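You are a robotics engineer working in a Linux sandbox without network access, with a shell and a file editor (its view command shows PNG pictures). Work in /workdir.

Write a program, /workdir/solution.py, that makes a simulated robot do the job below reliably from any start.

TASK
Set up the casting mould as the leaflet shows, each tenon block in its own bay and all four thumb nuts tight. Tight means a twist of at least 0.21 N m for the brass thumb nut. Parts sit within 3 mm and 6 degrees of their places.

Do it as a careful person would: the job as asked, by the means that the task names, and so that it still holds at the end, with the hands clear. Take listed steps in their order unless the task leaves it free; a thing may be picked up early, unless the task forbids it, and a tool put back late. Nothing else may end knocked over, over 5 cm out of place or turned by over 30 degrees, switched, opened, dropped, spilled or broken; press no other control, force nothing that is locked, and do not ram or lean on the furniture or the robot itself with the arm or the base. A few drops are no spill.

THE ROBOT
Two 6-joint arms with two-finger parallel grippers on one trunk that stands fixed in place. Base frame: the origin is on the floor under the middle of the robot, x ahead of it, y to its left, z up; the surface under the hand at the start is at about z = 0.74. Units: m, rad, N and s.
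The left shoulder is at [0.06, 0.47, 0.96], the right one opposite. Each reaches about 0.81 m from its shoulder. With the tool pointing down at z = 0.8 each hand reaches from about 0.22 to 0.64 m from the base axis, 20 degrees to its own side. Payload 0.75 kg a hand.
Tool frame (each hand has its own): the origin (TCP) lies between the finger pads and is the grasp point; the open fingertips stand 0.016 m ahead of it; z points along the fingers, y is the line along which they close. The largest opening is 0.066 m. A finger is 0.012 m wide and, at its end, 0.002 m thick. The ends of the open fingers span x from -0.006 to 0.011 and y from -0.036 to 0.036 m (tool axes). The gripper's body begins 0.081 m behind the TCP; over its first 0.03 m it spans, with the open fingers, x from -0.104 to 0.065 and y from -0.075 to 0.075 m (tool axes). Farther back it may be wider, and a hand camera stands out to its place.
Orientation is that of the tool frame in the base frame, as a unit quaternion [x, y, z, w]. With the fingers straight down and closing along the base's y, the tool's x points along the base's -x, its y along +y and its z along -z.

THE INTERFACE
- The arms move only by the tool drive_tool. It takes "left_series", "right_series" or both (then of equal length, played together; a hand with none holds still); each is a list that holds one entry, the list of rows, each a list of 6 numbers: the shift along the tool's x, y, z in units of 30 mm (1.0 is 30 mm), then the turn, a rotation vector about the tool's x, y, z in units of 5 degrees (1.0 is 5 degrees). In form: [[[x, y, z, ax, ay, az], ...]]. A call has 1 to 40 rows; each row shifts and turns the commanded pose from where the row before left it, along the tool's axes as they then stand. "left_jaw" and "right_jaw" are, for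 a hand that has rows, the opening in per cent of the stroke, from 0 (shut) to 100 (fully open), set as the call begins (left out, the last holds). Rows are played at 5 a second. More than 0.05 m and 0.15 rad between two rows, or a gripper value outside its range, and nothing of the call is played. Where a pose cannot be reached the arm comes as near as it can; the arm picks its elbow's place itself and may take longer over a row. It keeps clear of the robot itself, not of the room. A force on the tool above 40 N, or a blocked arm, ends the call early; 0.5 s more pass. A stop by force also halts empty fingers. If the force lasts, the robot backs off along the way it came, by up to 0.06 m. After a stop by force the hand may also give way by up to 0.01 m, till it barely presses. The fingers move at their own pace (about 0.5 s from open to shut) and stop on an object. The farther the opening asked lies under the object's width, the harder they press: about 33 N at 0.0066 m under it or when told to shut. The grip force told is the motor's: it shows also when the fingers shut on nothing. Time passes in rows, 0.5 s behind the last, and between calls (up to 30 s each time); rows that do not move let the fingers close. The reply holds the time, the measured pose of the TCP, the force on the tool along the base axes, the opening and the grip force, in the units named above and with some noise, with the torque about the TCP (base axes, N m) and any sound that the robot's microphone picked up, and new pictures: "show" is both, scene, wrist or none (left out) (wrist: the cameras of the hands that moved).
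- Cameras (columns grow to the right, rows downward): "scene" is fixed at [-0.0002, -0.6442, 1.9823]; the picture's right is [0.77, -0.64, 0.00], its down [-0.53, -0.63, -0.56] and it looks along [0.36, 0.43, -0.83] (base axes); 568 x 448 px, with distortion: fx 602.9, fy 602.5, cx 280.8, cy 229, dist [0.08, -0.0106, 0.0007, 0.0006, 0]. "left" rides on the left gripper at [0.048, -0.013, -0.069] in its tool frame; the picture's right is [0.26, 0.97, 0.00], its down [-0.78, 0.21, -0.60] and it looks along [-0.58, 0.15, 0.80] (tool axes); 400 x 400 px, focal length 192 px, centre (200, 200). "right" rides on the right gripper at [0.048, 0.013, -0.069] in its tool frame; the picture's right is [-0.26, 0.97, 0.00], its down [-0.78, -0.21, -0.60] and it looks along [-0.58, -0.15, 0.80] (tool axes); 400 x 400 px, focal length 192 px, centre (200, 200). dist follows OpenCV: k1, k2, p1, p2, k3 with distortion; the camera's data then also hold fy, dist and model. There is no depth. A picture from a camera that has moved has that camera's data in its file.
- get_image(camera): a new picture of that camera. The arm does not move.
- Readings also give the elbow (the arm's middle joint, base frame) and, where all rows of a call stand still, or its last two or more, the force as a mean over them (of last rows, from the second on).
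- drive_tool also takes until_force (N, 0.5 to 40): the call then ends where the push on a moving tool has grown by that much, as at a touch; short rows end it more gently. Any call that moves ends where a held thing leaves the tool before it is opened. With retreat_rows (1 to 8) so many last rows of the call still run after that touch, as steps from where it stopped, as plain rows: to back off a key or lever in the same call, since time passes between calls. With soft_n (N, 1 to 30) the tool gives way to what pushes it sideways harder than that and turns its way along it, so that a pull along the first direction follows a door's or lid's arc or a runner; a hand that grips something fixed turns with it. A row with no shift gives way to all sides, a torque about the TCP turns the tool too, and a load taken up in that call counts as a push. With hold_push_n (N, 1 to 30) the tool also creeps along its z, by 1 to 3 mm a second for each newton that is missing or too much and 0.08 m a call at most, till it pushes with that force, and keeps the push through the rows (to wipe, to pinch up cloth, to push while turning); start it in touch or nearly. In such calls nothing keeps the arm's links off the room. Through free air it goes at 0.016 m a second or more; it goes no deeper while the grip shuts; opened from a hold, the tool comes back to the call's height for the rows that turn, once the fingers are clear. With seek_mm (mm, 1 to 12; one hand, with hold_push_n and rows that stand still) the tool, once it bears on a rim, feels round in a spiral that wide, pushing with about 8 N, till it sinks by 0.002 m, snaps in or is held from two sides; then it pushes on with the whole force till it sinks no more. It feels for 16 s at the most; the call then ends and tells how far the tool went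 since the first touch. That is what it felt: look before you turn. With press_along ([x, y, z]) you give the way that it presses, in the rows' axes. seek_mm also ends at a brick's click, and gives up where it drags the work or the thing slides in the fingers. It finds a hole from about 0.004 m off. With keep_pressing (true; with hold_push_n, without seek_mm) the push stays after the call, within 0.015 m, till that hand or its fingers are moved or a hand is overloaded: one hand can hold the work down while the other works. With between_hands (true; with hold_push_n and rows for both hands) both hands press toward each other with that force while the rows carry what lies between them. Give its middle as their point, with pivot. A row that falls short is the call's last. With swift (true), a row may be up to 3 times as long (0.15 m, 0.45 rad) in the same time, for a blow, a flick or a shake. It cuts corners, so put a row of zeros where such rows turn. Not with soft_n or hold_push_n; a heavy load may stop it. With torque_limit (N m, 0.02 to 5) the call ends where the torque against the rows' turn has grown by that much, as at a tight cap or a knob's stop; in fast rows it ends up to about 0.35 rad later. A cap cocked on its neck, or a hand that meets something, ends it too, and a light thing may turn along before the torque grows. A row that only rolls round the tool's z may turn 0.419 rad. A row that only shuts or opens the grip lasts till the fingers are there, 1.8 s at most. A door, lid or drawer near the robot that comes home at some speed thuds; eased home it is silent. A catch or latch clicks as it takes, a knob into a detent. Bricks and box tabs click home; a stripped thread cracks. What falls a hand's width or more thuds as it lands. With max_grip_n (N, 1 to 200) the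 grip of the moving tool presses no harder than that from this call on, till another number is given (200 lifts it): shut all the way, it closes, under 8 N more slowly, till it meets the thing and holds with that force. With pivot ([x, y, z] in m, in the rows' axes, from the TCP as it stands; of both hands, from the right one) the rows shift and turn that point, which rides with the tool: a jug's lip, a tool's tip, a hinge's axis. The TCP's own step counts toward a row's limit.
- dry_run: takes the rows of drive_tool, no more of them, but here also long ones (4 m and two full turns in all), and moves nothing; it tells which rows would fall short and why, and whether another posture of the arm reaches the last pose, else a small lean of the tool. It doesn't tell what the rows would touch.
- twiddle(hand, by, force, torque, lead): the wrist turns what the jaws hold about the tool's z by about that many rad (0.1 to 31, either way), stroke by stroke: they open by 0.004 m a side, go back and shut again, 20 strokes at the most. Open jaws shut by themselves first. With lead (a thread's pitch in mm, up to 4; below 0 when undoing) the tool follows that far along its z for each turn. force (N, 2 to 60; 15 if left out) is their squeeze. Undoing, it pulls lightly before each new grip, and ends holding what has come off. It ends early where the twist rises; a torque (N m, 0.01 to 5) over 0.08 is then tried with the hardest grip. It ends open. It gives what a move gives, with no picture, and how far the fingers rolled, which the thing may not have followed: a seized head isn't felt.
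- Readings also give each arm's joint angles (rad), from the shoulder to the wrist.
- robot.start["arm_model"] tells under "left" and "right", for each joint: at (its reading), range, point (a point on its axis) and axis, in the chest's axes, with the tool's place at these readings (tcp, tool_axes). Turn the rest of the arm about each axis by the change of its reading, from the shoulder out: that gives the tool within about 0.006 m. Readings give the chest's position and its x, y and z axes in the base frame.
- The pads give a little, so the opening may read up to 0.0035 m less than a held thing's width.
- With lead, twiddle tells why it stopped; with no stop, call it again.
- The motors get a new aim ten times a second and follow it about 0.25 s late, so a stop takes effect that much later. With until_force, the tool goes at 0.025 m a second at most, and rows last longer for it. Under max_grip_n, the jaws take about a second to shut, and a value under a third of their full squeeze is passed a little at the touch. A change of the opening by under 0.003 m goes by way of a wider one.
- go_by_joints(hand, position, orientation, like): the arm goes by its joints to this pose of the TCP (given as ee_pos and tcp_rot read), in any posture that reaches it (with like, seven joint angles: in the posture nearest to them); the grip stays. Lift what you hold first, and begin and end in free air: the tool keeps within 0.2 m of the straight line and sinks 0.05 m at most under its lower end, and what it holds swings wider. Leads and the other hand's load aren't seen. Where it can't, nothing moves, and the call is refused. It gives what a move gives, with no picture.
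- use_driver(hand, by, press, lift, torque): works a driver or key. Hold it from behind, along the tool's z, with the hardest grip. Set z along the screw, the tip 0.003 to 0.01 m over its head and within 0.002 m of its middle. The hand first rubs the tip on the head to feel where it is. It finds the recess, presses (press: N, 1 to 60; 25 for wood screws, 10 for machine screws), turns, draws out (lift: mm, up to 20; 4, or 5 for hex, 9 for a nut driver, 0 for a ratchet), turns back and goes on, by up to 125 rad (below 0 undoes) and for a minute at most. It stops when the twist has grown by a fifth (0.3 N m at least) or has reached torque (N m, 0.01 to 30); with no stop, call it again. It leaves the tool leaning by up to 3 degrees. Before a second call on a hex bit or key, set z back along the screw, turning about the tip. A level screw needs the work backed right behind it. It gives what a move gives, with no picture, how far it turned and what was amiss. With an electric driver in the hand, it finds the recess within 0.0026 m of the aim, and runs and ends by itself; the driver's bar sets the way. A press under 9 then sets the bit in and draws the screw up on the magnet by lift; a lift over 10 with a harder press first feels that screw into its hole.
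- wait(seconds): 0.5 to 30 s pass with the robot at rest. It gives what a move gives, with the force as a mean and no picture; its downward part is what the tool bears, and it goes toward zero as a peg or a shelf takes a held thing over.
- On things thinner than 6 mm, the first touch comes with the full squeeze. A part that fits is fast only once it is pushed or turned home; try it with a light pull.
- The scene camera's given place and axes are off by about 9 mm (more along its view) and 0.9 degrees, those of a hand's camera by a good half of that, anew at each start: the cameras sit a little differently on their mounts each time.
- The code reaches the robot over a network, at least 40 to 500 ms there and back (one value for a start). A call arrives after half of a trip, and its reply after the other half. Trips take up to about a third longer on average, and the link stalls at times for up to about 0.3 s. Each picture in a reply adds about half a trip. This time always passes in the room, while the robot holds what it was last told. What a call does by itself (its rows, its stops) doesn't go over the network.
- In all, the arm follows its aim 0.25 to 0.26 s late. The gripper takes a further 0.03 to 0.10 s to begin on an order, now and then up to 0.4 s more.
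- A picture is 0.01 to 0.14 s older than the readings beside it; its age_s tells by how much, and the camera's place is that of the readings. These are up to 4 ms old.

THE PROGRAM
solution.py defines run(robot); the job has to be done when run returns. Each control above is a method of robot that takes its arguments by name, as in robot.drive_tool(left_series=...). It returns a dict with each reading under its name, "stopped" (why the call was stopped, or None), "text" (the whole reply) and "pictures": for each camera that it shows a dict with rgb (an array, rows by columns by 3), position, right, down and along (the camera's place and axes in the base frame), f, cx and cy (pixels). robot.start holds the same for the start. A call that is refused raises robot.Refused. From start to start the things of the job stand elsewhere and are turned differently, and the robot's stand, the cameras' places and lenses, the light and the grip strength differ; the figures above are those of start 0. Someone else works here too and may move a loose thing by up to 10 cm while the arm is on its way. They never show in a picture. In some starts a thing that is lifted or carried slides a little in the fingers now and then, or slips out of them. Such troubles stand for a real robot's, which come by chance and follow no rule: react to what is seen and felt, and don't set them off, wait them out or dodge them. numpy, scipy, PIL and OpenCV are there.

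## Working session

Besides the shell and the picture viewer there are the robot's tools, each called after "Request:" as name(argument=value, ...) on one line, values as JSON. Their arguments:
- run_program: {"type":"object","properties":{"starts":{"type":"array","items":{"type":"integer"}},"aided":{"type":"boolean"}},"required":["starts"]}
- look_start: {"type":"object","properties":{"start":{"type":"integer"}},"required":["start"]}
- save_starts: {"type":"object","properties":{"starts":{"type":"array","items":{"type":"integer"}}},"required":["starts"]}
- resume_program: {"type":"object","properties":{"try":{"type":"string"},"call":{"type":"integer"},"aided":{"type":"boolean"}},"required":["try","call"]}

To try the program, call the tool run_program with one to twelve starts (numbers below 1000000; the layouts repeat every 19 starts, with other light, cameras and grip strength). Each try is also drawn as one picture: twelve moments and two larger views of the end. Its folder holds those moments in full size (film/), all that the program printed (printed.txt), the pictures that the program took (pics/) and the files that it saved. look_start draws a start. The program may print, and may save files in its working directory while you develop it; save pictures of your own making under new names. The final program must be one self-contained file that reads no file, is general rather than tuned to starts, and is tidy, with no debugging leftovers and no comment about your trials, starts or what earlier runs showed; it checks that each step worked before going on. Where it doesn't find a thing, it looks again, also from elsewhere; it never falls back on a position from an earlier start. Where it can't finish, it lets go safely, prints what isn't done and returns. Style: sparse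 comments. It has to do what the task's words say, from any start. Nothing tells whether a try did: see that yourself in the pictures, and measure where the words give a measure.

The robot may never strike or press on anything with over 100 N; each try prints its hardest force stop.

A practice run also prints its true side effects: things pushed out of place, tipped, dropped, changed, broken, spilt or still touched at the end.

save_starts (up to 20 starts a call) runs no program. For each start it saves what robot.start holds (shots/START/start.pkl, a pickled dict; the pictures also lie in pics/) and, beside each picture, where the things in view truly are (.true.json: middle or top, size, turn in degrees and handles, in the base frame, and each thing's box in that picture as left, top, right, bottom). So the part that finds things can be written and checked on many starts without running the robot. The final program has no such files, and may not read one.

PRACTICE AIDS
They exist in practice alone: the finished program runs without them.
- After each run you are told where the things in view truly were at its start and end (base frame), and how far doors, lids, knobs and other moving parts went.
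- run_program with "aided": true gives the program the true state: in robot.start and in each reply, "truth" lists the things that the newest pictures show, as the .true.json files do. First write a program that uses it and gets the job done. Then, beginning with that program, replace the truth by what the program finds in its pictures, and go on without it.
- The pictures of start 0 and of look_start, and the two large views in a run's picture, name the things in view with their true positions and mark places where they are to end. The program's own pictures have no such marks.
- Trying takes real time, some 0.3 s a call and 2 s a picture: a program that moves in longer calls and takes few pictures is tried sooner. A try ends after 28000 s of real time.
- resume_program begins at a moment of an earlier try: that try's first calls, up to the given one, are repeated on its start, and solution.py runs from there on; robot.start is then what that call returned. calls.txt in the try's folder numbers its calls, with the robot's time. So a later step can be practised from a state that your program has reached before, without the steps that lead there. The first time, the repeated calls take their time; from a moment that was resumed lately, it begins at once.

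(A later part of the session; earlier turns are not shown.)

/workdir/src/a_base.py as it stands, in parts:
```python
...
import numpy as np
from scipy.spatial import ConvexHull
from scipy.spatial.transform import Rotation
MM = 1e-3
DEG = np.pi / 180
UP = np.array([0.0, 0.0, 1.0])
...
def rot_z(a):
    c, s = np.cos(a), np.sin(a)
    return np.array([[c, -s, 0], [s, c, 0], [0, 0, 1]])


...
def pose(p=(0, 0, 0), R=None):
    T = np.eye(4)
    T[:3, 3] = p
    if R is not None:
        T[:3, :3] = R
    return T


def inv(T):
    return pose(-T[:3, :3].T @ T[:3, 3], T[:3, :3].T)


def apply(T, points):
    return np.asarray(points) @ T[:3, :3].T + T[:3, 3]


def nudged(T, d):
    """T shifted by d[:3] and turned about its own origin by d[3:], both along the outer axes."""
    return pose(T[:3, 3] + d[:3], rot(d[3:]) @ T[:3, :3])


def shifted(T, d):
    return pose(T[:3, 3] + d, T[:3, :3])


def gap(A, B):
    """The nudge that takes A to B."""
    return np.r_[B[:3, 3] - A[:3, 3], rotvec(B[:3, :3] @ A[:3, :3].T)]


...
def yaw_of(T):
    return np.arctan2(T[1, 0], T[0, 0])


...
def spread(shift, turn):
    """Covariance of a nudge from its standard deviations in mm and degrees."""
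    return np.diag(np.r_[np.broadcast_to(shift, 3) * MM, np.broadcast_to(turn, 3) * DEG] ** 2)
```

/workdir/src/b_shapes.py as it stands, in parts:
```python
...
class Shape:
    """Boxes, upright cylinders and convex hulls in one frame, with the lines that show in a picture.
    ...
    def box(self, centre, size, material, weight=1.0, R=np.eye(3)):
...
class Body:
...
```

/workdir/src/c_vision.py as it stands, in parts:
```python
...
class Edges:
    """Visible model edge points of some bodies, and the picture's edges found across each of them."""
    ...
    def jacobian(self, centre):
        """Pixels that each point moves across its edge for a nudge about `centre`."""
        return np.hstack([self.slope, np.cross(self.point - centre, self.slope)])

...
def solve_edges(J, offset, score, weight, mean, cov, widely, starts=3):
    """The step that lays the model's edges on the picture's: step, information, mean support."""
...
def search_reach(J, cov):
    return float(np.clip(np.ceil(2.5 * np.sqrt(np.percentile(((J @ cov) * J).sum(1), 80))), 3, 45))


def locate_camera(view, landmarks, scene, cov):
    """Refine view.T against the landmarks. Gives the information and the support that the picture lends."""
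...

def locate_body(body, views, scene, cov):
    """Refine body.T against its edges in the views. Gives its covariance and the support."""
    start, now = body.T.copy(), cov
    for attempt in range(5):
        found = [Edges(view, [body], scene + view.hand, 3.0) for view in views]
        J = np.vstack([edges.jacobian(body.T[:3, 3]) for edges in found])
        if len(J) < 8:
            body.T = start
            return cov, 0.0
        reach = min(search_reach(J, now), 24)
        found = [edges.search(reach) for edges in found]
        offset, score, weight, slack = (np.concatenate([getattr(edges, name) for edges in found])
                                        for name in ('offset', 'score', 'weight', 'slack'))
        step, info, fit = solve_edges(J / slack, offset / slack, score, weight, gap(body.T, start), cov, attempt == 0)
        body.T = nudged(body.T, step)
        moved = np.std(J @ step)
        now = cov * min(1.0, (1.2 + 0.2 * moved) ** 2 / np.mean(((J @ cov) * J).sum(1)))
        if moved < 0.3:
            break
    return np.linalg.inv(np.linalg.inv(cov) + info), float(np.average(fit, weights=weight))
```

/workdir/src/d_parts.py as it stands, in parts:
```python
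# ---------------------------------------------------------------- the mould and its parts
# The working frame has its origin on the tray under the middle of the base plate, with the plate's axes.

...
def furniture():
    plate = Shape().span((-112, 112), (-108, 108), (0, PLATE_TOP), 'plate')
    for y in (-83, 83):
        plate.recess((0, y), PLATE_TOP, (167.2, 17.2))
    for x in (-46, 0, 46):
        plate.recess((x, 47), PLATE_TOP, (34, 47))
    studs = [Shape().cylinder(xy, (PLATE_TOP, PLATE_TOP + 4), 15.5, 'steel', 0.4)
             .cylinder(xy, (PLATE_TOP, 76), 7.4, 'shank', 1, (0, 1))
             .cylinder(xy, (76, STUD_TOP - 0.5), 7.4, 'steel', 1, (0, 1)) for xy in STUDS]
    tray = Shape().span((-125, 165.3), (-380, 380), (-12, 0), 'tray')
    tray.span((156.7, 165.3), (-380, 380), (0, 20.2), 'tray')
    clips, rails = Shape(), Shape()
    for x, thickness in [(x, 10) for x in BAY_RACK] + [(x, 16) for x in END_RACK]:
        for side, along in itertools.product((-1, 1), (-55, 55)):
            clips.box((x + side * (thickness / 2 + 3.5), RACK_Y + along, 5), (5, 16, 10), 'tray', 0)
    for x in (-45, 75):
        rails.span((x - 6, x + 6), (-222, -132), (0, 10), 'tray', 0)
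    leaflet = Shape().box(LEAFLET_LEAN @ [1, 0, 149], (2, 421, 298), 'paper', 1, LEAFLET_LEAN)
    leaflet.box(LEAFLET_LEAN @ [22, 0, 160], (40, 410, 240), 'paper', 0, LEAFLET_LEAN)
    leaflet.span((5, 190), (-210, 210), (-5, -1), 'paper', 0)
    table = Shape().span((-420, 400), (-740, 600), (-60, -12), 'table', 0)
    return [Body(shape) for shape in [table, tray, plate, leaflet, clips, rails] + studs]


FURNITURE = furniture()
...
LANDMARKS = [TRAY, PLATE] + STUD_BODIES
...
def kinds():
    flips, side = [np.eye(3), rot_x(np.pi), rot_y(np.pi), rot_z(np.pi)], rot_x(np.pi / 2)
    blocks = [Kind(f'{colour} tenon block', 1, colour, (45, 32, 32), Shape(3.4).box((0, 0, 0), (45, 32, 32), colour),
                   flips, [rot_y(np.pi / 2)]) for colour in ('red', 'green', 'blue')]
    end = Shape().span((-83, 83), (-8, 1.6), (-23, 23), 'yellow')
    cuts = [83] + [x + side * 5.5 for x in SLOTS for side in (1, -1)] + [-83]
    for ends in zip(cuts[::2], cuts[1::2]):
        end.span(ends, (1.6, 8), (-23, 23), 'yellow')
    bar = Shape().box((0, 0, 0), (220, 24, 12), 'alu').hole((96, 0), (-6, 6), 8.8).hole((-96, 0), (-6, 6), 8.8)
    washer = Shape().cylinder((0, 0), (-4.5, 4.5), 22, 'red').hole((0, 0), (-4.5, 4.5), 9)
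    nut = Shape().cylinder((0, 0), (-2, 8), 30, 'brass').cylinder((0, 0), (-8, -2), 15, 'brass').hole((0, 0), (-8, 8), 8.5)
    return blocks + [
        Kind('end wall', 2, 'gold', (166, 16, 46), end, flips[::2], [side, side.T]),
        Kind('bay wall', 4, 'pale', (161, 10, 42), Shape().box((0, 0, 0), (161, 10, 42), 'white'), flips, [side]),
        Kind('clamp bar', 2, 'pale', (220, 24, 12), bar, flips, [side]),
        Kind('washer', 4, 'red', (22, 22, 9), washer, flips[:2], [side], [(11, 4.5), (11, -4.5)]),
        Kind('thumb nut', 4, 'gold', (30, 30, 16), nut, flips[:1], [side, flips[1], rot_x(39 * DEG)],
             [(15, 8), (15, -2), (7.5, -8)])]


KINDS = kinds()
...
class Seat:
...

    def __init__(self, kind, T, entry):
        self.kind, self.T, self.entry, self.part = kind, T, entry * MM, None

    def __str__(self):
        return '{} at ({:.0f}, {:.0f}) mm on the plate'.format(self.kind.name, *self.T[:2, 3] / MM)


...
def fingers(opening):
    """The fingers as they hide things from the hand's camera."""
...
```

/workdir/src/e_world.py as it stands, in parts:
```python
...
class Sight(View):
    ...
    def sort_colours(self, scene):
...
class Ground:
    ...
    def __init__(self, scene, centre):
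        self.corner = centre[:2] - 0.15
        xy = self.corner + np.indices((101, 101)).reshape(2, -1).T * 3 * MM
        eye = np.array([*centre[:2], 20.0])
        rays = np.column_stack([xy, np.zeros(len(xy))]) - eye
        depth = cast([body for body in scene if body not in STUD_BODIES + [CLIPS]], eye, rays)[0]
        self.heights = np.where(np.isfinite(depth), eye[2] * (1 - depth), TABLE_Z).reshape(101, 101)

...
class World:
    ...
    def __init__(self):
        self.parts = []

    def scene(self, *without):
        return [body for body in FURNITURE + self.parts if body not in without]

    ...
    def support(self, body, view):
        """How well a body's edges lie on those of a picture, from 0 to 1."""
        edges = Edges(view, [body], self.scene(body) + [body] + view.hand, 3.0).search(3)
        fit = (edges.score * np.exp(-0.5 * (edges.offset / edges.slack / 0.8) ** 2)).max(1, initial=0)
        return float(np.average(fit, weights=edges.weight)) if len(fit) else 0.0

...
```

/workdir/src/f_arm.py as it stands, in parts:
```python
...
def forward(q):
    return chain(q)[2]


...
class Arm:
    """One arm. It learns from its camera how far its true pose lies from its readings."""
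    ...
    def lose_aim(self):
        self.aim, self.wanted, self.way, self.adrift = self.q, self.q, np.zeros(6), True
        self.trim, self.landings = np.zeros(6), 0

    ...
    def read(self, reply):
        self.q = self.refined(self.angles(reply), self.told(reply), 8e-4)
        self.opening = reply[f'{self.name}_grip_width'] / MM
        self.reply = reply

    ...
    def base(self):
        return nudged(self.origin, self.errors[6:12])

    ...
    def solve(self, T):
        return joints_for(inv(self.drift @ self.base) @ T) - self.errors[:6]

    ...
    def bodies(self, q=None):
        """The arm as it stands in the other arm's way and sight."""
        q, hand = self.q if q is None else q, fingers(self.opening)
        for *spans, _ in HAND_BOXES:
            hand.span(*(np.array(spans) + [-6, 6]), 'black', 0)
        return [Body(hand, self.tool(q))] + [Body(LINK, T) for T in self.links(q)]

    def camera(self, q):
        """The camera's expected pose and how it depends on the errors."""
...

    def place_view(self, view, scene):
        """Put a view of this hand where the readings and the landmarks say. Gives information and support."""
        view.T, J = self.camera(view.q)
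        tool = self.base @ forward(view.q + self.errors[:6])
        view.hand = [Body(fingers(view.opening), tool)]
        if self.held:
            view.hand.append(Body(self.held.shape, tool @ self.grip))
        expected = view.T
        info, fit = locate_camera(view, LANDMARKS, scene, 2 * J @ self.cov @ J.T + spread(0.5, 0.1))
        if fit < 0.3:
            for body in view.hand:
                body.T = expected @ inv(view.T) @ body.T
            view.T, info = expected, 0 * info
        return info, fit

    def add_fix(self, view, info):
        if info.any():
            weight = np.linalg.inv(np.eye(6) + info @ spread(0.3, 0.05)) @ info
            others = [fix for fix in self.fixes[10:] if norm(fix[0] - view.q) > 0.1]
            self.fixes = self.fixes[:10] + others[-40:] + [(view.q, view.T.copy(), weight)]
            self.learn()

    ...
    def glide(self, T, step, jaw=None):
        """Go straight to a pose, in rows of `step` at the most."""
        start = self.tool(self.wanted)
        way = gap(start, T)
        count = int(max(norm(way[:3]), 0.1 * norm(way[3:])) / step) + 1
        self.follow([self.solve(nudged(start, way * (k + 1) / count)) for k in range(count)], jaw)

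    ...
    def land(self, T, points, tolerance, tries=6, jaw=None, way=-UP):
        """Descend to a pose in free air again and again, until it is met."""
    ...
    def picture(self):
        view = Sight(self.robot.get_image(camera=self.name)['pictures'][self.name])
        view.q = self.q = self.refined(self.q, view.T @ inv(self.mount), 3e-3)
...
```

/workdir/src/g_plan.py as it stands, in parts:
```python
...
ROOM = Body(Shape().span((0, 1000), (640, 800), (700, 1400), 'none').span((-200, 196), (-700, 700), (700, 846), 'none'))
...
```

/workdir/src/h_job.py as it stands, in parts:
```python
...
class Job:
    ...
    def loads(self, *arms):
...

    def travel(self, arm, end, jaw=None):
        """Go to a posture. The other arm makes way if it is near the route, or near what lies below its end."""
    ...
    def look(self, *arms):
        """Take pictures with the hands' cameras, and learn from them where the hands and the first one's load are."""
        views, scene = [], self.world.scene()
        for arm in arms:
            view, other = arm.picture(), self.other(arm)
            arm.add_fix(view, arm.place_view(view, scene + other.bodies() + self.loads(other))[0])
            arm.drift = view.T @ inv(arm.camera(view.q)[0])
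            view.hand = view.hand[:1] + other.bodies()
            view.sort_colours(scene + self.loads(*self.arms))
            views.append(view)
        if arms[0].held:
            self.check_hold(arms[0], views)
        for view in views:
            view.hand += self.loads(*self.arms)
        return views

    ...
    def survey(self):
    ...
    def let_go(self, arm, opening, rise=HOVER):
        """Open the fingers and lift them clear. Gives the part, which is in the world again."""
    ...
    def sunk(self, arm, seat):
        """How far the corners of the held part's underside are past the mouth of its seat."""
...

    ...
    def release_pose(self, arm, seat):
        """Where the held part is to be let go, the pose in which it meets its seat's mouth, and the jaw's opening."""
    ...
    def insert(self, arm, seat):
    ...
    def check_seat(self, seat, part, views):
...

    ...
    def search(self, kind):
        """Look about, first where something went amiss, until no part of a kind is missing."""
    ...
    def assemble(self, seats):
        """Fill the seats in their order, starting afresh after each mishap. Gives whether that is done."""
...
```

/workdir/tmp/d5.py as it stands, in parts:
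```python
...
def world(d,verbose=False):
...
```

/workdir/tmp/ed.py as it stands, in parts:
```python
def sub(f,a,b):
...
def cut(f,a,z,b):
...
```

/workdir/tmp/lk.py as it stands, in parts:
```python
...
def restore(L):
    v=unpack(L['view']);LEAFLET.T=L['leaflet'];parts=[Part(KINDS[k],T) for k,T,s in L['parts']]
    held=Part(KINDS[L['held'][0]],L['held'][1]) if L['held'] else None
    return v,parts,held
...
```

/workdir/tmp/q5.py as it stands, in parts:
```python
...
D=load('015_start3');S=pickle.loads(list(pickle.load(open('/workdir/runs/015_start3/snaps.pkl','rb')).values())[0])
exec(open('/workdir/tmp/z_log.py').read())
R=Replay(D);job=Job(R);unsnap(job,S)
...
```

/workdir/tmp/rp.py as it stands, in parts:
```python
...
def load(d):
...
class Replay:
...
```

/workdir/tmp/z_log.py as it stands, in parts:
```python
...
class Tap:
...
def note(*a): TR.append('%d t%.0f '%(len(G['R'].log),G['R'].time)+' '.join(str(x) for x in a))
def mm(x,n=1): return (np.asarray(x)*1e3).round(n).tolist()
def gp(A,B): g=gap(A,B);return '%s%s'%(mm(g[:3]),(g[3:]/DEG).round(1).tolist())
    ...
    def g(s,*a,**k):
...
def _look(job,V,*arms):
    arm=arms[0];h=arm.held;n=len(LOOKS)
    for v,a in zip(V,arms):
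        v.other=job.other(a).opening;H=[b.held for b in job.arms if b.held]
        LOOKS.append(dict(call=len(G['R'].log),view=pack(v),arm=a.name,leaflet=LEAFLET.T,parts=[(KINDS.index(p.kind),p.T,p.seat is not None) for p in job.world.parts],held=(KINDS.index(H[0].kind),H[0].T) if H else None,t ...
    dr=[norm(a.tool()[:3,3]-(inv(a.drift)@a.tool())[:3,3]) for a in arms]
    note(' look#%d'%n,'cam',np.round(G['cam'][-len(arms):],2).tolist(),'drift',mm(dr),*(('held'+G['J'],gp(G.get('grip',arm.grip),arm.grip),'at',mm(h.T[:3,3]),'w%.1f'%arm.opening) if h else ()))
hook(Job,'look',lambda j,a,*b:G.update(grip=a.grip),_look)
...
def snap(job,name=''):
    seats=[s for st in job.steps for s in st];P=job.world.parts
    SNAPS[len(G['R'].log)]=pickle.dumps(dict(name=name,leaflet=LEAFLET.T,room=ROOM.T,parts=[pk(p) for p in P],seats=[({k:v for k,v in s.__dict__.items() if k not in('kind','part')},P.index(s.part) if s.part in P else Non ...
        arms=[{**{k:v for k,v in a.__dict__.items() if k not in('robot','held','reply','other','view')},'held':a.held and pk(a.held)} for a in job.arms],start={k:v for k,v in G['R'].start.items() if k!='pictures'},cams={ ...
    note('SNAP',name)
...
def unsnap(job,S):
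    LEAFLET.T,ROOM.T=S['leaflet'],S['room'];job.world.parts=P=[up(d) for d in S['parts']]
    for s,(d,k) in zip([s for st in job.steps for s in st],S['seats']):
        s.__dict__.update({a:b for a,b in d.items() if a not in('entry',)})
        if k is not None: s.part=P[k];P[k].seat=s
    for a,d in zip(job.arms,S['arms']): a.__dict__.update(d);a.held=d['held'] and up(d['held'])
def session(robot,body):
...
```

```bash
cd /workdir; export OPENBLAS_NUM_THREADS=1; cat > tmp/q12.py <<'E'
import sys;sys.path.insert(0,'/workdir/tmp')
from lk import *
np.set_printoptions(suppress=True,precision=1,linewidth=200)
for d in sys.argv[1:]:
  D=load(d);Ls=D['looks'];S=pickle.load(open(f'/workdir/runs/{d}/snaps.pkl','rb'));S0=pickle.loads(S[min(S)])
  R=Replay(D);arms={}
  for n,a in zip(('left','right'),S0['arms']):
    arms[n]=Arm(R,n);arms[n].__dict__.update(a)
  def f(g): return np.r_[g[:3]/MM,g[3:]/DEG]
  for k in range(0,len(Ls),max(1,len(Ls)//14)):
    L=Ls[k];v,parts,held=restore(L);a=arms[L['arm']];pred=a.camera(v.q)[0]
    grip=inv(L['tool'])@held.T if held else None
    tool=a.base@forward(v.q+a.errors[:6]);v.T=pred
    v.hand=[Body(fingers(v.opening),tool)]+([Body(held.shape,tool@grip)] if held else [])
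    info,fit=locate_camera(v,LANDMARKS[1:],FURNITURE+parts,spread(3,1))
    P=pred@inv(v.T)
    print(d[4:],k,L['arm'][0],'%.2f'%fit,'plate at',f(gap(np.eye(4),P)))
E
python3 tmp/q12.py 018_start10 018_start3 018_start4; python3 -c "
import json
d=json.load(open('/workdir/start0/pics/000_scene.true.json')) if 0 else json.load(open('/workdir/shots/10/pics/000_scene.true.json'))
for t in (d if isinstance(d,list) else d['things']): print({k:v for k,v in t.items() if k!='box'})" | head -8
```

```text
start10 0 l 0.00 plate at [ 0.  0. -0.  0.  0.  0.]
start10 8 l 0.66 plate at [ 2.6  1.7  1.8 -0.1 -0.   1. ]
start10 16 l 0.63 plate at [-0.   3.1  1.9 -0.1 -0.1  2.1]
start10 24 l 0.76 plate at [-1.3  3.8  0.   0.1  0.2  2. ]
start10 32 l 0.83 plate at [-2.9  2.4  0.4 -0.1  0.2  1.3]
start10 40 l 0.82 plate at [-3.   2.3  0.4 -0.1  0.1  1.3]
start10 48 l 0.82 plate at [-2.8  2.6  0.4 -0.   0.4  1.3]
start10 56 l 0.82 plate at [-2.7  2.2  0.4 -0.1  0.2  1.3]
start10 64 l 0.81 plate at [-2.8  2.7  0.2  0.   0.4  1.4]
start10 72 l 0.78 plate at [-2.7  2.5  0.6  0.   0.2  1.4]
start10 80 l 0.75 plate at [-3.2  2.4  0.5  0.   0.4  1.4]
start10 88 l 0.78 plate at [-2.9  3.   0.3  0.   0.2  1.5]
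start10 96 l 0.75 plate at [-1.8  3.1  0.3 -0.   0.3  1.4]
start10 104 l 0.64 plate at [ 0.5  1.3  2.3 -0.1 -0.1  0.6]
start10 112 l 0.72 plate at [-3.6  3.3  1.8 -0.1 -0.1 -0.4]
start3 0 r 0.59 plate at [ 2.3  0.1 -0.7 -0.   0.  -0.2]
start3 7 l 0.68 plate at [-0.6  0.1  1.  -0.3  0.2 -0.1]
start3 14 l 0.71 plate at [-0.6  0.1  0.7  0.   0.6  0.1]
start3 21 l 0.78 plate at [-0.7  0.3  1.  -0.2  0.3  0. ]
start3 28 l 0.73 plate at [-0.7  0.2  0.9 -0.2  0.3  0.1]
start3 35 l 0.70 plate at [-0.6  0.4  0.8 -0.2  0.3  0.1]
start3 42 l 0.62 plate at [-0.7  0.6  0.5 -0.2  0.2  0.1]
start3 49 r 0.53 plate at [-0.   0.6 -0.7  0.2 -0.1  0.2]
start3 56 l 0.72 plate at [-1.   0.1  1.  -0.2  0.3  0.1]
start3 63 l 0.59 plate at [ 0.1 -1.2 -1.  -0.4 -0.1 -0. ]
start3 70 l 0.00 plate at [-0.  0.  0.  0.  0.  0.]
start3 77 l 0.00 plate at [-0. -0.  0.  0.  0.  0.]
start3 84 l 0.68 plate at [-1.8  0.6  0.7 -0.1  0.5  0.2]
start3 91 l 0.66 plate at [-2.1  0.1  0.7 -0.1  0.5  0.3]
start3 98 l 0.73 plate at [-0.9  0.7  1.  -0.3 -0.   0.1]
start4 0 r 0.60 plate at [ 1.   0.4  0.4  0.   0.1 -0.1]
start4 8 l 0.68 plate at [ 2.1  0.6 -0.1 -0.  -0.  -0.2]
start4 16 l 0.68 plate at [ 1.9  0.3 -0.6 -0.   0.  -0.1]
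start4 24 l 0.68 plate at [ 1.7  1.  -0.6 -0.   0.   0.1]
start4 32 l 0.74 plate at [ 1.7  1.6 -0.3 -0.1 -0.1  0.1]
start4 40 l 0.66 plate at [ 1.2  2.  -0.3 -0.  -0.   0.3]
start4 48 l 0.66 plate at [ 1.3  2.  -0.1 -0.   0.1  0.4]
start4 56 l 0.68 plate at [ 1.6  2.8  0.1 -0.  -0.2  0.2]
start4 64 l 0.72 plate at [ 1.1  2.4 -0.3 -0.1 -0.1  0.4]
start4 72 l 0.65 plate at [ 1.3  3.1 -0.5 -0.  -0.2  0.4]
start4 80 l 0.69 plate at [ 1.3  3.  -0.1 -0.1 -0.1  0.4]
start4 88 l 0.40 plate at [-0.3  1.   0.8  0.   0.   0.3]
start4 96 l 0.66 plate at [ 1.3  3.  -0.7  0.  -0.1  0.4]
start4 104 l 0.66 plate at [ 0.9  3.1 -0.3 -0.1 -0.2  0.5]
start4 112 l 0.65 plate at [ 0.8  2.3 -0.2 -0.1 -0.1  0.4]
{'name': 'red tenon block', 'centre': [0.719, -0.271, 0.756], 'size': [0.045, 0.032, 0.032], 'yaw': -163.0, 'tilt': 0, 'foot_top_z': [0.74, 0.772]}
{'name': 'green tenon block', 'centre': [0.378, -0.359, 0.756], 'size': [0.045, 0.032, 0.032], 'yaw': 37.0, 'tilt': 0, 'foot_top_z': [0.74, 0.772]}
{'name': 'blue tenon block', 'centre': [0.319, -0.12, 0.756], 'size': [0.045, 0.032, 0.032], 'yaw': 165.0, 'tilt': 0, 'foot_top_z': [0.74, 0.772]}
{'name': 'yellow end wall', 'centre': [0.581, 0.327, 0.775], 'size': [0.166, 0.016, 0.046], 'yaw': -90.0, 'tilt': 0, 'foot_top_z': [0.752, 0.798]}
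{'name': 'yellow end wall', 'centre': [0.628, 0.327, 0.775], 'size': [0.166, 0.016, 0.046], 'yaw': -90.0, 'tilt': 0, 'foot_top_z': [0.752, 0.798]}
{'name': 'white bay wall', 'centre': [0.397, 0.327, 0.773], 'size': [0.161, 0.01, 0.042], 'yaw': -90.0, 'tilt': 0, 'foot_top_z': [0.752, 0.794]}
{'name': 'white bay wall', 'centre': [0.442, 0.327, 0.773], 'size': [0.161, 0.01, 0.042], 'yaw': -90.0, 'tilt': 0, 'foot_top_z': [0.752, 0.794]}
{'name': 'white bay wall', 'centre': [0.487, 0.327, 0.773], 'size': [0.161, 0.01, 0.042], 'yaw': -90.0, 'tilt': 0, 'foot_top_z': [0.752, 0.794]}
```

```bash
cd /workdir
python3 -c "
import json
d=json.load(open('/workdir/shots/10/pics/000_scene.true.json'))
print([t['name'] for t in (d if isinstance(d,list) else d['things'])])"; cat tmp/ed.py; grep -n 'locate_camera\|LANDMARKS\|seat\.T *=\|PLATE\b' src/*.py tmp/d5.py tmp/c4.py | cut -c1-170
```

```text
['red tenon block', 'green tenon block', 'blue tenon block', 'yellow end wall', 'yellow end wall', 'white bay wall', 'white bay wall', 'white bay wall', 'white bay wall', 'aluminium clamp bar', 'aluminium clamp bar', 'thick red washer', 'thick red washer', 'thick red washer', 'thick red washer', 'brass thumb nut']
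def sub(f,a,b):
    s=open(f).read();assert s.count(a)==1,(f,a,s.count(a));open(f,'w').write(s.replace(a,b))
def cut(f,a,z,b):
    s=open(f).read();assert s.count(a)==1,(f,a,s.count(a));i=s.index(a);j=s.index(z,i+1) if z else len(s);open(f,'w').write(s[:i]+b+s[j:])
src/c_vision.py:213:def locate_camera(view, landmarks, scene, cov):
src/d_parts.py:37:TABLE, TRAY, PLATE, LEAFLET, CLIPS, RAILS, *STUD_BODIES = FURNITURE
src/d_parts.py:39:LANDMARKS = [TRAY, PLATE] + STUD_BODIES
src/e_world.py:144:        on_tray, on_plate = (((local > body.shape.low) & (local < body.shape.high))[..., :2].all(2) for body in (TRAY, PLATE))
src/e_world.py:150:    _, fit = locate_camera(view, LANDMARKS, FURNITURE, spread(10, 0.9))
src/f_arm.py:168:        info, fit = locate_camera(view, LANDMARKS, scene, 2 * J @ self.cov @ J.T + spread(0.5, 0.1))
src/h_job.py:127:        locate_camera(above, LANDMARKS, FURNITURE, spread(10, 0.9))
src/h_job.py:255:        seat.T = pose((*np.mean(ends, 0)[:2], seat.T[2, 3]), rot_z(np.arctan2(along[1], along[0])))
```

```bash
cd /workdir; export OPENBLAS_NUM_THREADS=1; python3 - <<'E'
import sys;sys.path.insert(0,'/workdir/tmp')
from ed import *
f='src/c_vision.py'
cut(f,'def locate_camera(','def locate_body(','''def locate_camera(view, scene, cov, play=1e-3):
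    """Refine view.T against the tray and the plate, which may have slid by `play` mm. Gives information and support."""
    start, plate, level = view.T.copy(), PLATE.T.copy(), np.eye(6)[[0, 1, 5]]
    held = [inv(start) @ body.T for body in view.hand]
    now = cov = block_diag(cov, level @ spread(play, 0.4 * play) @ level.T)
    for attempt in range(5):
        edges = Edges(view, LANDMARKS, scene + view.hand)
        if len(edges.point) < 25:
            PLATE.T[:] = plate
            return np.zeros((6, 6)), 0.0
        on_plate = edges.index > 0
        J = np.hstack([-edges.jacobian(view.T[:3, 3]), edges.jacobian(PLATE.T[:3, 3]) @ level.T * on_plate[:, None]])
        edges.search(search_reach(J, now))
        back = np.r_[gap(view.T, start), level @ gap(PLATE.T, plate)]
        step, info, fit = solve_edges(J, edges.offset, edges.score, edges.weight, back, cov, attempt == 0)
        view.T, PLATE.T[:] = nudged(view.T, step[:6]), nudged(PLATE.T, step[6:] @ level)
        for body, grip in zip(view.hand, held):
            body.T = view.T @ grip
        moved = np.std(J @ step)
        now = cov * min(1.0, (1.2 + 0.2 * moved) ** 2 / np.mean(((J @ cov) * J).sum(1)))
        if moved < 0.35:
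            break
    if fit @ on_plate < 25:
        PLATE.T[:] = plate
    unsure = np.linalg.inv(info[6:, 6:] + np.linalg.inv(cov[6:, 6:]))
    return info[:6, :6] - info[:6, 6:] @ unsure @ info[6:, :6], float(np.average(fit, weights=edges.weight))


''')
sub('src/a_base.py','from scipy.spatial import ConvexHull','from scipy.linalg import block_diag\nfrom scipy.spatial import ConvexHull')
f='src/d_parts.py'
sub(f,"    return [Body(shape) for shape in [table, tray, plate, leaflet, clips, rails] + studs]",
"""    mould = np.eye(4)
    return [Body(shape) for shape in (table, tray, leaflet, clips, rails)] + [Body(shape, mould) for shape in [plate] + studs]""")
sub(f,"TABLE, TRAY, PLATE, LEAFLET, CLIPS, RAILS, *STUD_BODIES","TABLE, TRAY, LEAFLET, CLIPS, RAILS, PLATE, *STUD_BODIES")
sub(f,"Shape(3.4).box((0, 0, 0), (45, 32, 32), colour)","Shape(3.4).box((0, 0, 0), (43.8, 30.8, 30.8), colour)")
sub(f,"# The working frame has its origin on the tray under the middle of the base plate, with the plate's axes.",
"# The working frame has its origin on the tray under the middle of the base plate as it first lies, with its axes.")
sub(f,'''    def __init__(self, kind, T, entry):
        self.kind, self.T, self.entry, self.part = kind, T, entry * MM, None
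''','''    def __init__(self, kind, place, entry):
        self.kind, self.place, self.entry, self.part = kind, place, entry * MM, None

    @property
    def T(self):
        return PLATE.T @ self.place
''')
sub(f,"format(self.kind.name, *self.T[:2, 3] / MM)","format(self.kind.name, *self.place[:2, 3] / MM)")
sub('src/e_world.py','locate_camera(view, LANDMARKS, FURNITURE,','locate_camera(view, FURNITURE,')
f='src/f_arm.py'
sub(f,'def place_view(self, view, scene):','def place_view(self, view, scene, play=1e-3):')
sub(f,'''        expected = view.T
        info, fit = locate_camera(view, LANDMARKS, scene, 2 * J @ self.cov @ J.T + spread(0.5, 0.1))''','''        expected, plate = view.T, PLATE.T.copy()
        info, fit = locate_camera(view, scene, 2 * J @ self.cov @ J.T + spread(0.5, 0.1), play)''')
sub(f,"view.T, info = expected, 0 * info","view.T, PLATE.T[:], info = expected, plate, 0 * info")
f='src/h_job.py'
sub(f,'locate_camera(above, LANDMARKS, FURNITURE,','locate_camera(above, FURNITURE,')
cut(f,"        views, scene = [], self.world.scene()\n        for arm in arms:","        if arms[0].held:",'''        views, plates, scene = [], [], self.world.scene()
        for arm in arms:
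            view, other = arm.picture(), self.other(arm)
            arm.add_fix(view, arm.place_view(view, scene + other.bodies() + self.loads(other), 2.5)[0])
            views, plates = views + [view], plates + [PLATE.T.copy()]
        for arm, view, plate in zip(arms, views, plates):
            view.T = PLATE.T @ inv(plate) @ view.T
            arm.drift = view.T @ inv(arm.camera(view.q)[0])
        for seat in self.seats:
            if seat.part:
                seat.part.T = seat.T
        for arm, view in zip(arms, views):
            view.hand = [Body(view.hand[0].shape, arm.tool())] + self.other(arm).bodies()
            view.sort_colours(scene + self.loads(*self.arms))
''')
sub(f,"        seat.T = pose((*np.mean(ends, 0)[:2], seat.T[2, 3]), rot_z(np.arctan2(along[1], along[0])))","        seat.place = inv(PLATE.T) @ pose((*np.mean(ends, 0)[:2], seat.T[2, 3]), rot_z(np.arctan2(along[1], along[0])))")
f='tmp/z_log.py'
sub(f,"leaflet=LEAFLET.T,parts=[(KINDS","leaflet=LEAFLET.T,plate=PLATE.T.copy(),parts=[(KINDS")
sub(f,"dict(name=name,leaflet=LEAFLET.T,","dict(name=name,plate=PLATE.T.copy(),leaflet=LEAFLET.T,")
sub(f,"    LEAFLET.T,ROOM.T=S['leaflet'],S['room'];","    PLATE.T[:]=S.get('plate',np.eye(4));LEAFLET.T,ROOM.T=S['leaflet'],S['room'];")
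sub(f,"'drift',mm(dr),","'dr',mm(dr),'pl',mm(PLATE.T[:2,3])+[round(yaw_of(PLATE.T)/DEG,1)],")
sub('tmp/lk.py',"LEAFLET.T=L['leaflet'];","LEAFLET.T=L['leaflet'];PLATE.T[:]=L.get('plate',np.eye(4));")
E
cat > tmp/t3.py <<'E'
def seek(arm,push,wide,way=-UP):
    R=arm.robot;r=R.drive_tool(**{arm.name+'_series':[[[0]*6]*3]},hold_push_n=push,seek_mm=wide,press_along=(arm.tool()[:3,:3].T@way).tolist())
    arm.read(r);arm.lose_aim();t=r['text']
    note('   SEEK',r['stopped'],'|',' '.join(l for l in t.split('\n') if not l.startswith(('left_','right_','chest','time')))[:400],r[arm.name+'_wrist_force'])
OFF=[(2.5,0),(0,-2.5),(-2,2),(0,0)]
def insert(self,arm,seat):
    kind=seat.kind
    for off in OFF:
        goal,mouth,opening=self.release_pose(arm,seat)
        poses=[shifted(mouth,0.022*UP)@inv(arm.grip),goal@inv(arm.grip)]
        self.travel(arm,arm.solve(poses[0]))
        self.look(arm)
        goal,mouth,opening=self.release_pose(arm,seat)
        ends=apply(arm.grip,seat.kind.half*[(-1,0,0),(1,0,0)])
        arm.land(shifted(mouth,np.r_[off,4]*MM)@inv(arm.grip),ends,0.8*MM,3)
        note('  before',gp(mouth,arm.tool()@arm.grip))
        seek(arm,6,5)
        note('  after',gp(mouth,arm.tool()@arm.grip))
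        self.look(arm)
        note('  sunk',mm(self.sunk(arm,seat)))
        if off!=(0,0): arm.glide(shifted(arm.tool(),0.035*UP),5*MM)
    part=self.let_go(arm,opening)
    self.check_seat(seat,part,self.look(arm))
    raise KeyError
Job.insert=insert
def body(job):
    if not RESUME: job.survey()
    job.assemble(job.seats[:1])
def run(robot): session(robot,body)
E
./mk.sh tmp/z_log.py tmp/t3.py; python3 tmp/d5.py 3 2>&1 | tail -3 | cut -c1-300
```

```text
3 [] 9s
```

Request:
run_program(starts=[3,10,4])

```text
start 3: the program ran to its end; ended at 638 s after 273 calls; force stops 0; side effects: none; picture: runs/019_start3/film.png
truly, at the start (base frame, m): red tenon block middle [0.497, -0.4, 0.756], turned 165.0 degrees; green tenon block middle [0.31, -0.202, 0.756], turned -18.0 degrees; blue tenon block middle [0.349, -0.338, 0.762], turned 165.0 degrees; yellow end wall middle [0.581, 0.277, 0.775], turned -90.0 degrees; yellow end wall middle [0.628, 0.277, 0.775], turned -90.0 degrees; white bay wall middle [0.397, 0.277, 0.773], turned -90.0 degrees; white bay wall middle [0.442, 0.277, 0.773], turned -90.0 degrees; white bay wall middle [0.487, 0.277, 0.773], turned -90.0 degrees; white bay wall middle [0.532, 0.277, 0.773], turned -90.0 degrees; aluminium clamp bar middle [0.51, -0.127, 0.768], turned -90.0 degrees; aluminium clamp bar middle [0.51, -0.183, 0.768], turned -90.0 degrees; thick red washer middle [0.363, -0.153, 0.751], turned 21.0 degrees; thick red washer middle [0.412, -0.356, 0.756], turned -108.0 degrees; thick red washer middle [0.49, -0.325, 0.756], turned -70.0 degrees; thick red washer middle [0.337, -0.277, 0.744], turned -117.0 degrees; brass thumb nut middle [0.338, -0.055, 0.748], turned 172.0 degrees
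truly, at the end (base frame, m): red tenon block middle [0.497, -0.4, 0.756], turned 165.0 degrees; green tenon block middle [0.31, -0.202, 0.756], turned -18.0 degrees; blue tenon block middle [0.537, 0.084, 0.788], turned 89.0 degrees; aluminium clamp bar middle [0.51, -0.127, 0.768], turned -90.0 degrees; aluminium clamp bar middle [0.51, -0.183, 0.768], turned -90.0 degrees; thick red washer middle [0.362, -0.152, 0.751], turned 20.0 degrees; thick red washer middle [0.412, -0.356, 0.756], turned -108.0 degrees; thick red washer middle [0.49, -0.325, 0.756], turned -70.0 degrees; thick red washer middle [0.337, -0.277, 0.744], turned -117.0 degrees; brass thumb nut middle [0.338, -0.055, 0.748], turned 172.0 degrees; brass thumb nut middle [0.59, -0.386, 0.748], turned 9.0 degrees; black mould base middle [0.492, 0.027, 0.802], turned -89.0 degrees; mould parts board middle [0.515, 0.022, 0.757], turned -90.0 degrees; mould leaflet middle [0.79, -0.018, 0.873], turned -91.0 degrees
EXC KeyError()
seated 0 troubles 6 cpu 37

start 10: the program ran to its end; ended at 182 s after 76 calls; force stops 0; side effects: none; picture: runs/019_start10/film.png
truly, at the start (base frame, m): red tenon block middle [0.719, -0.271, 0.756], turned -163.0 degrees; green tenon block middle [0.378, -0.359, 0.756], turned 37.0 degrees; blue tenon block middle [0.319, -0.12, 0.756], turned 165.0 degrees; yellow end wall middle [0.581, 0.327, 0.775], turned -90.0 degrees; yellow end wall middle [0.628, 0.327, 0.775], turned -90.0 degrees; white bay wall middle [0.397, 0.327, 0.773], turned -90.0 degrees; white bay wall middle [0.442, 0.327, 0.773], turned -90.0 degrees; white bay wall middle [0.487, 0.327, 0.773], turned -90.0 degrees; white bay wall middle [0.532, 0.327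, 0.773], turned -90.0 degrees; aluminium clamp bar middle [0.51, -0.077, 0.768], turned -90.0 degrees; aluminium clamp bar middle [0.51, -0.133, 0.768], turned -90.0 degrees; thick red washer middle [0.608, -0.4, 0.744], turned -130.0 degrees; thick red washer middle [0.578, -0.211, 0.756], turned 169.0 degrees; thick red washer middle [0.298, -0.27, 0.744], turned 107.0 degrees; thick red washer middle [0.251, -0.007, 0.744], turned 161.0 degrees; brass thumb nut middle [0.588, -0.323, 0.755], turned -179.0 degrees
truly, at the end (base frame, m): red tenon block middle [0.719, -0.271, 0.756], turned -163.0 degrees; green tenon block middle [0.378, -0.359, 0.756], turned 37.0 degrees; blue tenon block middle [0.542, 0.118, 0.785], turned -90.0 degrees; yellow end wall middle [0.581, 0.327, 0.775], turned -90.0 degrees; yellow end wall middle [0.628, 0.327, 0.775], turned -90.0 degrees; white bay wall middle [0.397, 0.327, 0.773], turned -90.0 degrees; white bay wall middle [0.442, 0.327, 0.773], turned -90.0 degrees; white bay wall middle [0.487, 0.327, 0.773], turned -90.0 degrees; white bay wall middle [0.532, 0.327, 0.773], turned -90.0 degrees; aluminium clamp bar middle [0.51, -0.077, 0.768], turned -90.0 degrees; aluminium clamp bar middle [0.51, -0.133, 0.768], turned -90.0 degrees; thick red washer middle [0.608, -0.4, 0.744], turned -130.0 degrees; thick red washer middle [0.578, -0.211, 0.756], turned 169.0 degrees; thick red washer middle [0.298, -0.27, 0.744], turned 107.0 degrees; thick red washer middle [0.251, -0.007, 0.744], turned 161.0 degrees; brass thumb nut middle [0.588, -0.323, 0.755], turned -179.0 degrees
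EXC KeyError()
seated 1 troubles 0 cpu 13

start 4: the program ran to its end; ended at 197 s after 92 calls; force stops 0; side effects: none; picture: runs/019_start4/film.png
truly, at the start (base frame, m): red tenon block middle [0.35, -0.262, 0.756], turned 158.0 degrees; green tenon block middle [0.425, -0.238, 0.768], turned -82.0 degrees; blue tenon block middle [0.561, -0.252, 0.768], turned -113.0 degrees; yellow end wall middle [0.631, 0.277, 0.775], turned -90.0 degrees; yellow end wall middle [0.678, 0.277, 0.775], turned -90.0 degrees; white bay wall middle [0.447, 0.277, 0.773], turned -90.0 degrees; white bay wall middle [0.492, 0.277, 0.773], turned -90.0 degrees; white bay wall middle [0.537, 0.277, 0.773], turned -90.0 degrees; white bay wall middle [0.582, 0.277, 0.773], turned -90.0 degrees; aluminium clamp bar middle [0.56, -0.127, 0.768], turned -90.0 degrees; aluminium clamp bar middle [0.665, -0.415, 0.746], turned -85.0 degrees; thick red washer middle [0.411, -0.355, 0.75], turned -130.0 degrees; thick red washer middle [0.326, -0.162, 0.744], turned 98.0 degrees; thick red washer middle [0.534, -0.173, 0.756], turned -130.0 degrees; thick red washer middle [0.337, 0.018, 0.744], turned 109.0 degrees; brass thumb nut middle [0.734, -0.262, 0.748], turned -41.0 degrees
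truly, at the end (base frame, m): red tenon block middle [0.35, -0.262, 0.756], turned 158.0 degrees; green tenon block middle [0.425, -0.238, 0.768], turned -82.0 degrees; blue tenon block middle [0.591, 0.07, 0.785], turned -90.0 degrees; yellow end wall middle [0.631, 0.277, 0.775], turned -90.0 degrees; yellow end wall middle [0.678, 0.277, 0.775], turned -90.0 degrees; white bay wall middle [0.447, 0.277, 0.773], turned -90.0 degrees; white bay wall middle [0.582, 0.277, 0.773], turned -90.0 degrees; aluminium clamp bar middle [0.56, -0.127, 0.768], turned -90.0 degrees; aluminium clamp bar middle [0.665, -0.415, 0.746], turned -85.0 degrees; thick red washer middle [0.41, -0.355, 0.75], turned -129.0 degrees; thick red washer middle [0.326, -0.162, 0.744], turned 98.0 degrees; thick red washer middle [0.534, -0.173, 0.756], turned -130.0 degrees; thick red washer middle [0.337, 0.018, 0.744], turned 109.0 degrees; brass thumb nut middle [0.734, -0.262, 0.748], turned -41.0 degrees; brass thumb nut middle [0.621, -0.314, 0.76], turned -91.0 degrees; brass thumb nut middle [0.382, 0.223, 0.748], turned 147.0 degrees
EXC KeyError()
seated 1 troubles 0 cpu 19
```

```bash
cd /workdir; for s in 10 4 3; do echo == $s; grep -v '^ *File\|^    [a-z]' runs/019_start$s/trace.txt | awk '/insert/{f=1} f' | cut -c1-330 | head -34; done
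```

```text
== 10
== 4
== 3
```

```bash
cd /workdir; for s in 10 4 3; do echo == $s; grep -v '^ *File\|^    [a-z]' runs/019_start$s/trace.txt | awk '/before/{f=1} f' | grep -v 'land'| cut -c1-300 | head -24; done
```

```text
== 10
44 t82   before [3.0, -1.3, 5.7][-0.2, 0.2, 0.0]
45 t100    SEEK None | left joints allow a turn about the tool's z of: [4.014, -1.92] the left tool went since the first touch: [-0.0054, 0.0013, -0.0035] [6.8, -9.6, 5.7]
45 t100   after [-0.6, -0.1, -4.4][-0.5, -0.2, -2.4]
46 t100  look#3 cam [0.69] dr [0.4] pl [0.8, 0.7, np.float64(0.0)] held[0.34, 0.41, 0.43][0.81, 0.89, 0.91] [-1.0, 0.1, -0.1][-0.1, -8.1, -0.1] at [46.4, 47.6, 35.4] w43.6
46 t100   sunk [-0.1, 4.5, 0.2, 4.9]
50 t106  look#4 cam [0.77] dr [0.2] pl [0.7, 0.5, np.float64(-0.1)] held[0.35, 0.35, 0.36][0.81, 0.81, 0.82] [1.3, -0.3, -1.1][-0.1, -0.5, -0.0] at [45.1, 47.1, 60.6] w43.6
52 t110   before [0.2, -3.2, 4.0][-0.5, -0.0, 0.2]
53 t128    SEEK None | left joints allow a turn about the tool's z of: [3.84, -2.269] the left tool went since the first touch: [-0.0012, 0.0018, -0.0013] [3.3, -6.6, 11.5]
53 t128   after [0.3, -3.0, -1.9][-1.8, -1.0, -1.8]
54 t128  look#5 cam [0.74] dr [0.7] pl [0.0, 0.4, np.float64(-0.1)] held[0.34, 0.34, 0.35][0.83, 0.83, 0.84] [-0.5, 0.1, -0.5][0.2, 1.0, -0.1] at [46.6, 44.3, 37.5] w43.6
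54 t128   sunk [-0.2, -0.3, 1.3, 1.2]
58 t133  look#6 cam [0.77] dr [0.2] pl [0.4, 0.3, np.float64(-0.2)] held[0.36, 0.36, 0.37][0.81, 0.82, 0.83] [0.3, 0.1, 0.1][-0.1, -0.8, 0.0] at [44.1, 43.7, 59.9] w43.6
61 t139   before [-3.1, 2.5, 4.5][-0.1, 0.0, 0.1]
62 t157    SEEK None | left joints allow a turn about the tool's z of: [3.84, -2.094] the left tool went since the first touch: [0.0018, -0.0019, -0.0002] [-13.1, 16.5, 10.7]
62 t157   after [1.4, -0.3, -4.9][0.3, -0.3, 0.1]
63 t157  look#7 cam [0.72] dr [0.8] pl [0.1, 0.5, np.float64(-0.1)] held[0.36, 0.37, 0.38][0.83, 0.85, 0.86] [-0.5, -0.0, 0.0][0.1, 0.8, -0.1] at [47.6, 46.6, 34.1] w43.6
63 t157   sunk [4.1, 3.7, 4.0, 3.6]
67 t162  look#8 cam [0.77] dr [0.4] pl [0.6, 0.5, np.float64(-0.1)] held[0.35, 0.35, 0.36][0.81, 0.8, 0.82] [0.4, -0.0, 0.2][-0.1, -0.8, 0.1] at [47.9, 50.3, 59.9] w43.6
70 t168   before [2.3, -0.6, 5.5][-0.2, -0.2, 0.1]
71 t176    SEEK stopped in row 3 (left hand): it sank and bears again, or is held from two sides; the commanded pose is now the measured one | left joints allow a turn about the tool's z of: [3.84, -2.094] the left tool went since the first touch: [-0.0004, 0.0014, -0.0038] stopped in row 3 (left ha
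71 t176   after [1.3, 0.1, -5.0][0.0, -0.4, -0.1]
72 t176  look#9 cam [0.71] dr [0.7] pl [0.1, 0.2, np.float64(-0.2)] held[0.36, 0.37, 0.37][0.84, 0.84, 0.85] [-0.8, 0.1, -0.3][0.1, 1.5, -0.1] at [48.0, 47.4, 34.1] w43.6
72 t176   sunk [4.2, 3.5, 4.2, 3.6]
76 t181  look#10 cam [0.66] dr [0.6] pl [-0.2, 0.2, np.float64(-0.1)]
== 4
59 t109   before [1.8, -0.1, 4.6][0.1, 0.4, -0.0]
60 t127    SEEK None | left joints allow a turn about the tool's z of: [4.189, -1.92] the left tool went since the first touch: [0.0012, 0.0, -0.0006] [-5.1, 7.5, 10.5]
60 t127   after [4.1, -2.1, 1.5][-0.6, -1.8, 0.4]
61 t127  look#6 cam [0.67] dr [0.3] pl [-0.1, -0.1, np.float64(-0.6)] held[0.22, 0.35, 0.37][0.63, 0.75, 0.76] [-0.5, -0.1, 1.7][-0.0, -7.6, 0.1] at [52.1, 44.9, 37.7] w44.2
61 t127   sunk [-2.7, 2.4, -2.3, 2.8]
65 t131  look#7 cam [0.69] dr [0.3] pl [0.3, -0.1, np.float64(-0.4)] held[0.34, 0.34, 0.34][0.77, 0.77, 0.77] [-0.7, -0.1, 0.3][-0.0, -0.3, 0.1] at [47.4, 48.6, 58.1] w44.2
68 t137   before [-0.8, -3.4, 2.5][0.2, 0.1, -0.3]
69 t150    SEEK stopped in row 3 (left hand): it sank and bears again, or is held from two sides; the commanded pose is now the measured one | left joints allow a turn about the tool's z of: [4.014, -2.094] the left tool went since the first touch: [-0.0028, 0.006, -0.0061] stopped in row 3 (left ha
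69 t150   after [-2.0, 0.9, -3.6][-0.9, -1.4, -1.2]
70 t150  look#8 cam [0.63] dr [0.6] pl [-0.1, 0.6, np.float64(-0.3)] held[0.35, 0.36, 0.4][0.8, 0.81, 0.85] [-0.4, -0.0, -1.0][0.1, 2.5, -0.3] at [44.1, 47.5, 34.9] w44.2
70 t150   sunk [2.9, 2.3, 3.8, 3.2]
74 t154  look#9 cam [0.67] dr [0.3] pl [0.2, 0.4, np.float64(-0.4)] held[0.37, 0.37, 0.38][0.77, 0.77, 0.78] [0.1, 0.0, -0.1][-0.0, -0.3, 0.1] at [45.9, 48.0, 59.8] w44.2
77 t160   before [-2.8, 3.3, 2.2][0.1, -0.0, 0.1]
78 t163    SEEK stopped in row 3 (left hand): it sank and bears again, or is held from two sides; the commanded pose is now the measured one | left joints allow a turn about the tool's z of: [4.014, -1.92] the left tool went since the first touch: [0.0001, -0.0026, -0.0053] stopped in row 3 (left ha
78 t163   after [-1.4, -0.3, -3.2][-0.2, -0.7, -0.3]
79 t163  look#10 cam [0.64] dr [0.4] pl [0.2, 0.7, np.float64(-0.4)] held[0.26, 0.35, 0.35][0.72, 0.81, 0.81] [-0.1, 0.0, -0.3][-0.0, 2.4, 0.0] at [45.0, 46.8, 34.7] w44.2
79 t163   sunk [3.7, 2.7, 3.9, 3.0]
83 t168  look#11 cam [0.69] dr [0.3] pl [0.4, 0.7, np.float64(-0.5)] held[0.41, 0.41, 0.41][0.82, 0.82, 0.82] [0.1, -0.1, -0.2][-0.0, 0.4, 0.0] at [45.7, 47.9, 55.4] w44.2
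86 t174   before [-0.4, 2.0, 2.5][0.3, 0.5, 0.3]
87 t192    SEEK None | left joints allow a turn about the tool's z of: [4.189, -1.92] the left tool went since the first touch: [-0.0066, 0.0012, -0.0056] [-4.3, 4.5, 8.5]
87 t192   after [-3.9, 0.2, -4.0][-0.6, -2.2, -0.3]
88 t192  look#12 cam [0.61] dr [0.2] pl [-0.3, 0.9, np.float64(-0.2)] held[0.37, 0.33, 0.34][0.81, 0.77, 0.78] [-1.4, 0.2, -0.8][0.0, -0.5, 0.0] at [43.8, 47.7, 35.0] w44.2
88 t192   sunk [2.0, 3.5, 2.4, 3.9]
92 t196  look#13 cam [0.61] dr [0.5] pl [-1.0, 1.1, np.float64(-0.0)]
== 3
61 t113   before [3.5, -0.9, 6.2][0.0, -0.3, -0.2]
62 t130    SEEK None | left joints allow a turn about the tool's z of: [3.84, -2.094] the left tool went since the first touch: [-0.0059, 0.0019, -0.0049] [-11.3, 9.5, 9.9]
62 t130   after [-1.5, -0.1, -4.8][-0.9, -1.7, -1.1]
63 t130  look#6 cam [0.65] dr [0.3] pl [-0.7, -0.3, np.float64(-0.0)] held[0.3, 0.33, 0.35][0.78, 0.81, 0.84] [-1.2, -0.1, -1.2][-0.2, -2.1, 0.1] at [44.4, 47.2, 34.7] w44.1
63 t130   sunk [2.0, 4.1, 2.5, 4.5]
64 t133 TROUBLE the blue tenon block cannot be put in as it is held
64 t133 PRINT blue tenon block at (46, 47) mm on the plate: the blue tenon block cannot be put in as it is held
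64 t133 recover
65 t133  look#7 cam [0.78] dr [0.4] pl [-0.2, 0.2, np.float64(-0.0)] held[0.3, 0.31, 0.35][0.74, 0.75, 0.79] [0.7, 0.1, -0.3][0.0, 0.9, 0.0] at [46.4, 52.3, 61.1] w44.1
65 t133 put down
68 t141  look#8 cam [0.0] dr [0.0] pl [-0.2, 0.2, np.float64(-0.0)] held[0.48, 0.52, 0.52][0.94, 0.98, 0.98] [0.1, -0.0, -0.0][0.1, -1.5, -0.0] at [-230.2, -118.4, 26.1] w44.1
73 t148 SNAP blue tenon block at (46, 47) mm on the plate
73 t148 plan blue tenon block [-225.0, -123.0, 4.0] tilt0 left c0.3 lean20 [0.0, 0.0, 0.0] direct
75 t150  look#9 cam [0.46] dr [0.2] pl [-0.2, 0.2, np.float64(-0.0)]
75 t150  confirm True fit0.47 [0.4, -2.0, 0.3][-0.1, 0.0, -0.3]
81 t159  look#10 cam [0.49] dr [0.2] pl [-0.2, 0.2, np.float64(-0.0)] held[0.56, 0.56, 0.56][1.01, 1.01, 1.01] [-0.1, 0.1, -2.6][0.0, 0.5, 0.0] at [-224.5, -122.2, 51.4] w44.2
81 t159  taken [-1.9, 0.1, -3.6][0.0, 0.3, 0.0]
83 t164  look#11 cam [0.76] dr [0.3] pl [-0.4, -0.0, np.float64(0.0)] held[0.31, 0.31, 0.31][0.76, 0.76, 0.76] [0.2, 0.1, 0.3][-0.1, -0.9, -0.1] at [48.3, 49.0, 60.0] w44.2
85 t168   before [2.9, -0.2, 4.7][-0.0, 0.1, -0.1]
86 t185    SEEK None | left joints allow a turn about the tool's z of: [3.84, -2.094] the left tool went since the first touch: [-0.0049, 0.0008, -0.0044] [-23.3, 18.2, 16.1]
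86 t185   after [0.3, -0.9, -4.9][0.2, -0.5, -0.9]
87 t185  look#12 cam [0.68] dr [0.4] pl [-0.6, -0.2, np.float64(-0.1)] held[0.16, 0.36, 0.36][0.61, 0.85, 0.85] [-0.9, 0.0, -1.9][-0.0, -6.7, -0.0] at [45.2, 46.4, 35.5] w44.2
87 t185   sunk [0.5, 4.4, 0.3, 4.3]
91 t190  look#13 cam [0.75] dr [0.1] pl [-0.3, -0.3, np.float64(-0.1)] held[0.32, 0.32, 0.32][0.8, 0.79, 0.79] [0.6, -0.1, -0.4][-0.0, 0.3, -0.0] at [44.6, 47.0, 58.8] w44.2
```

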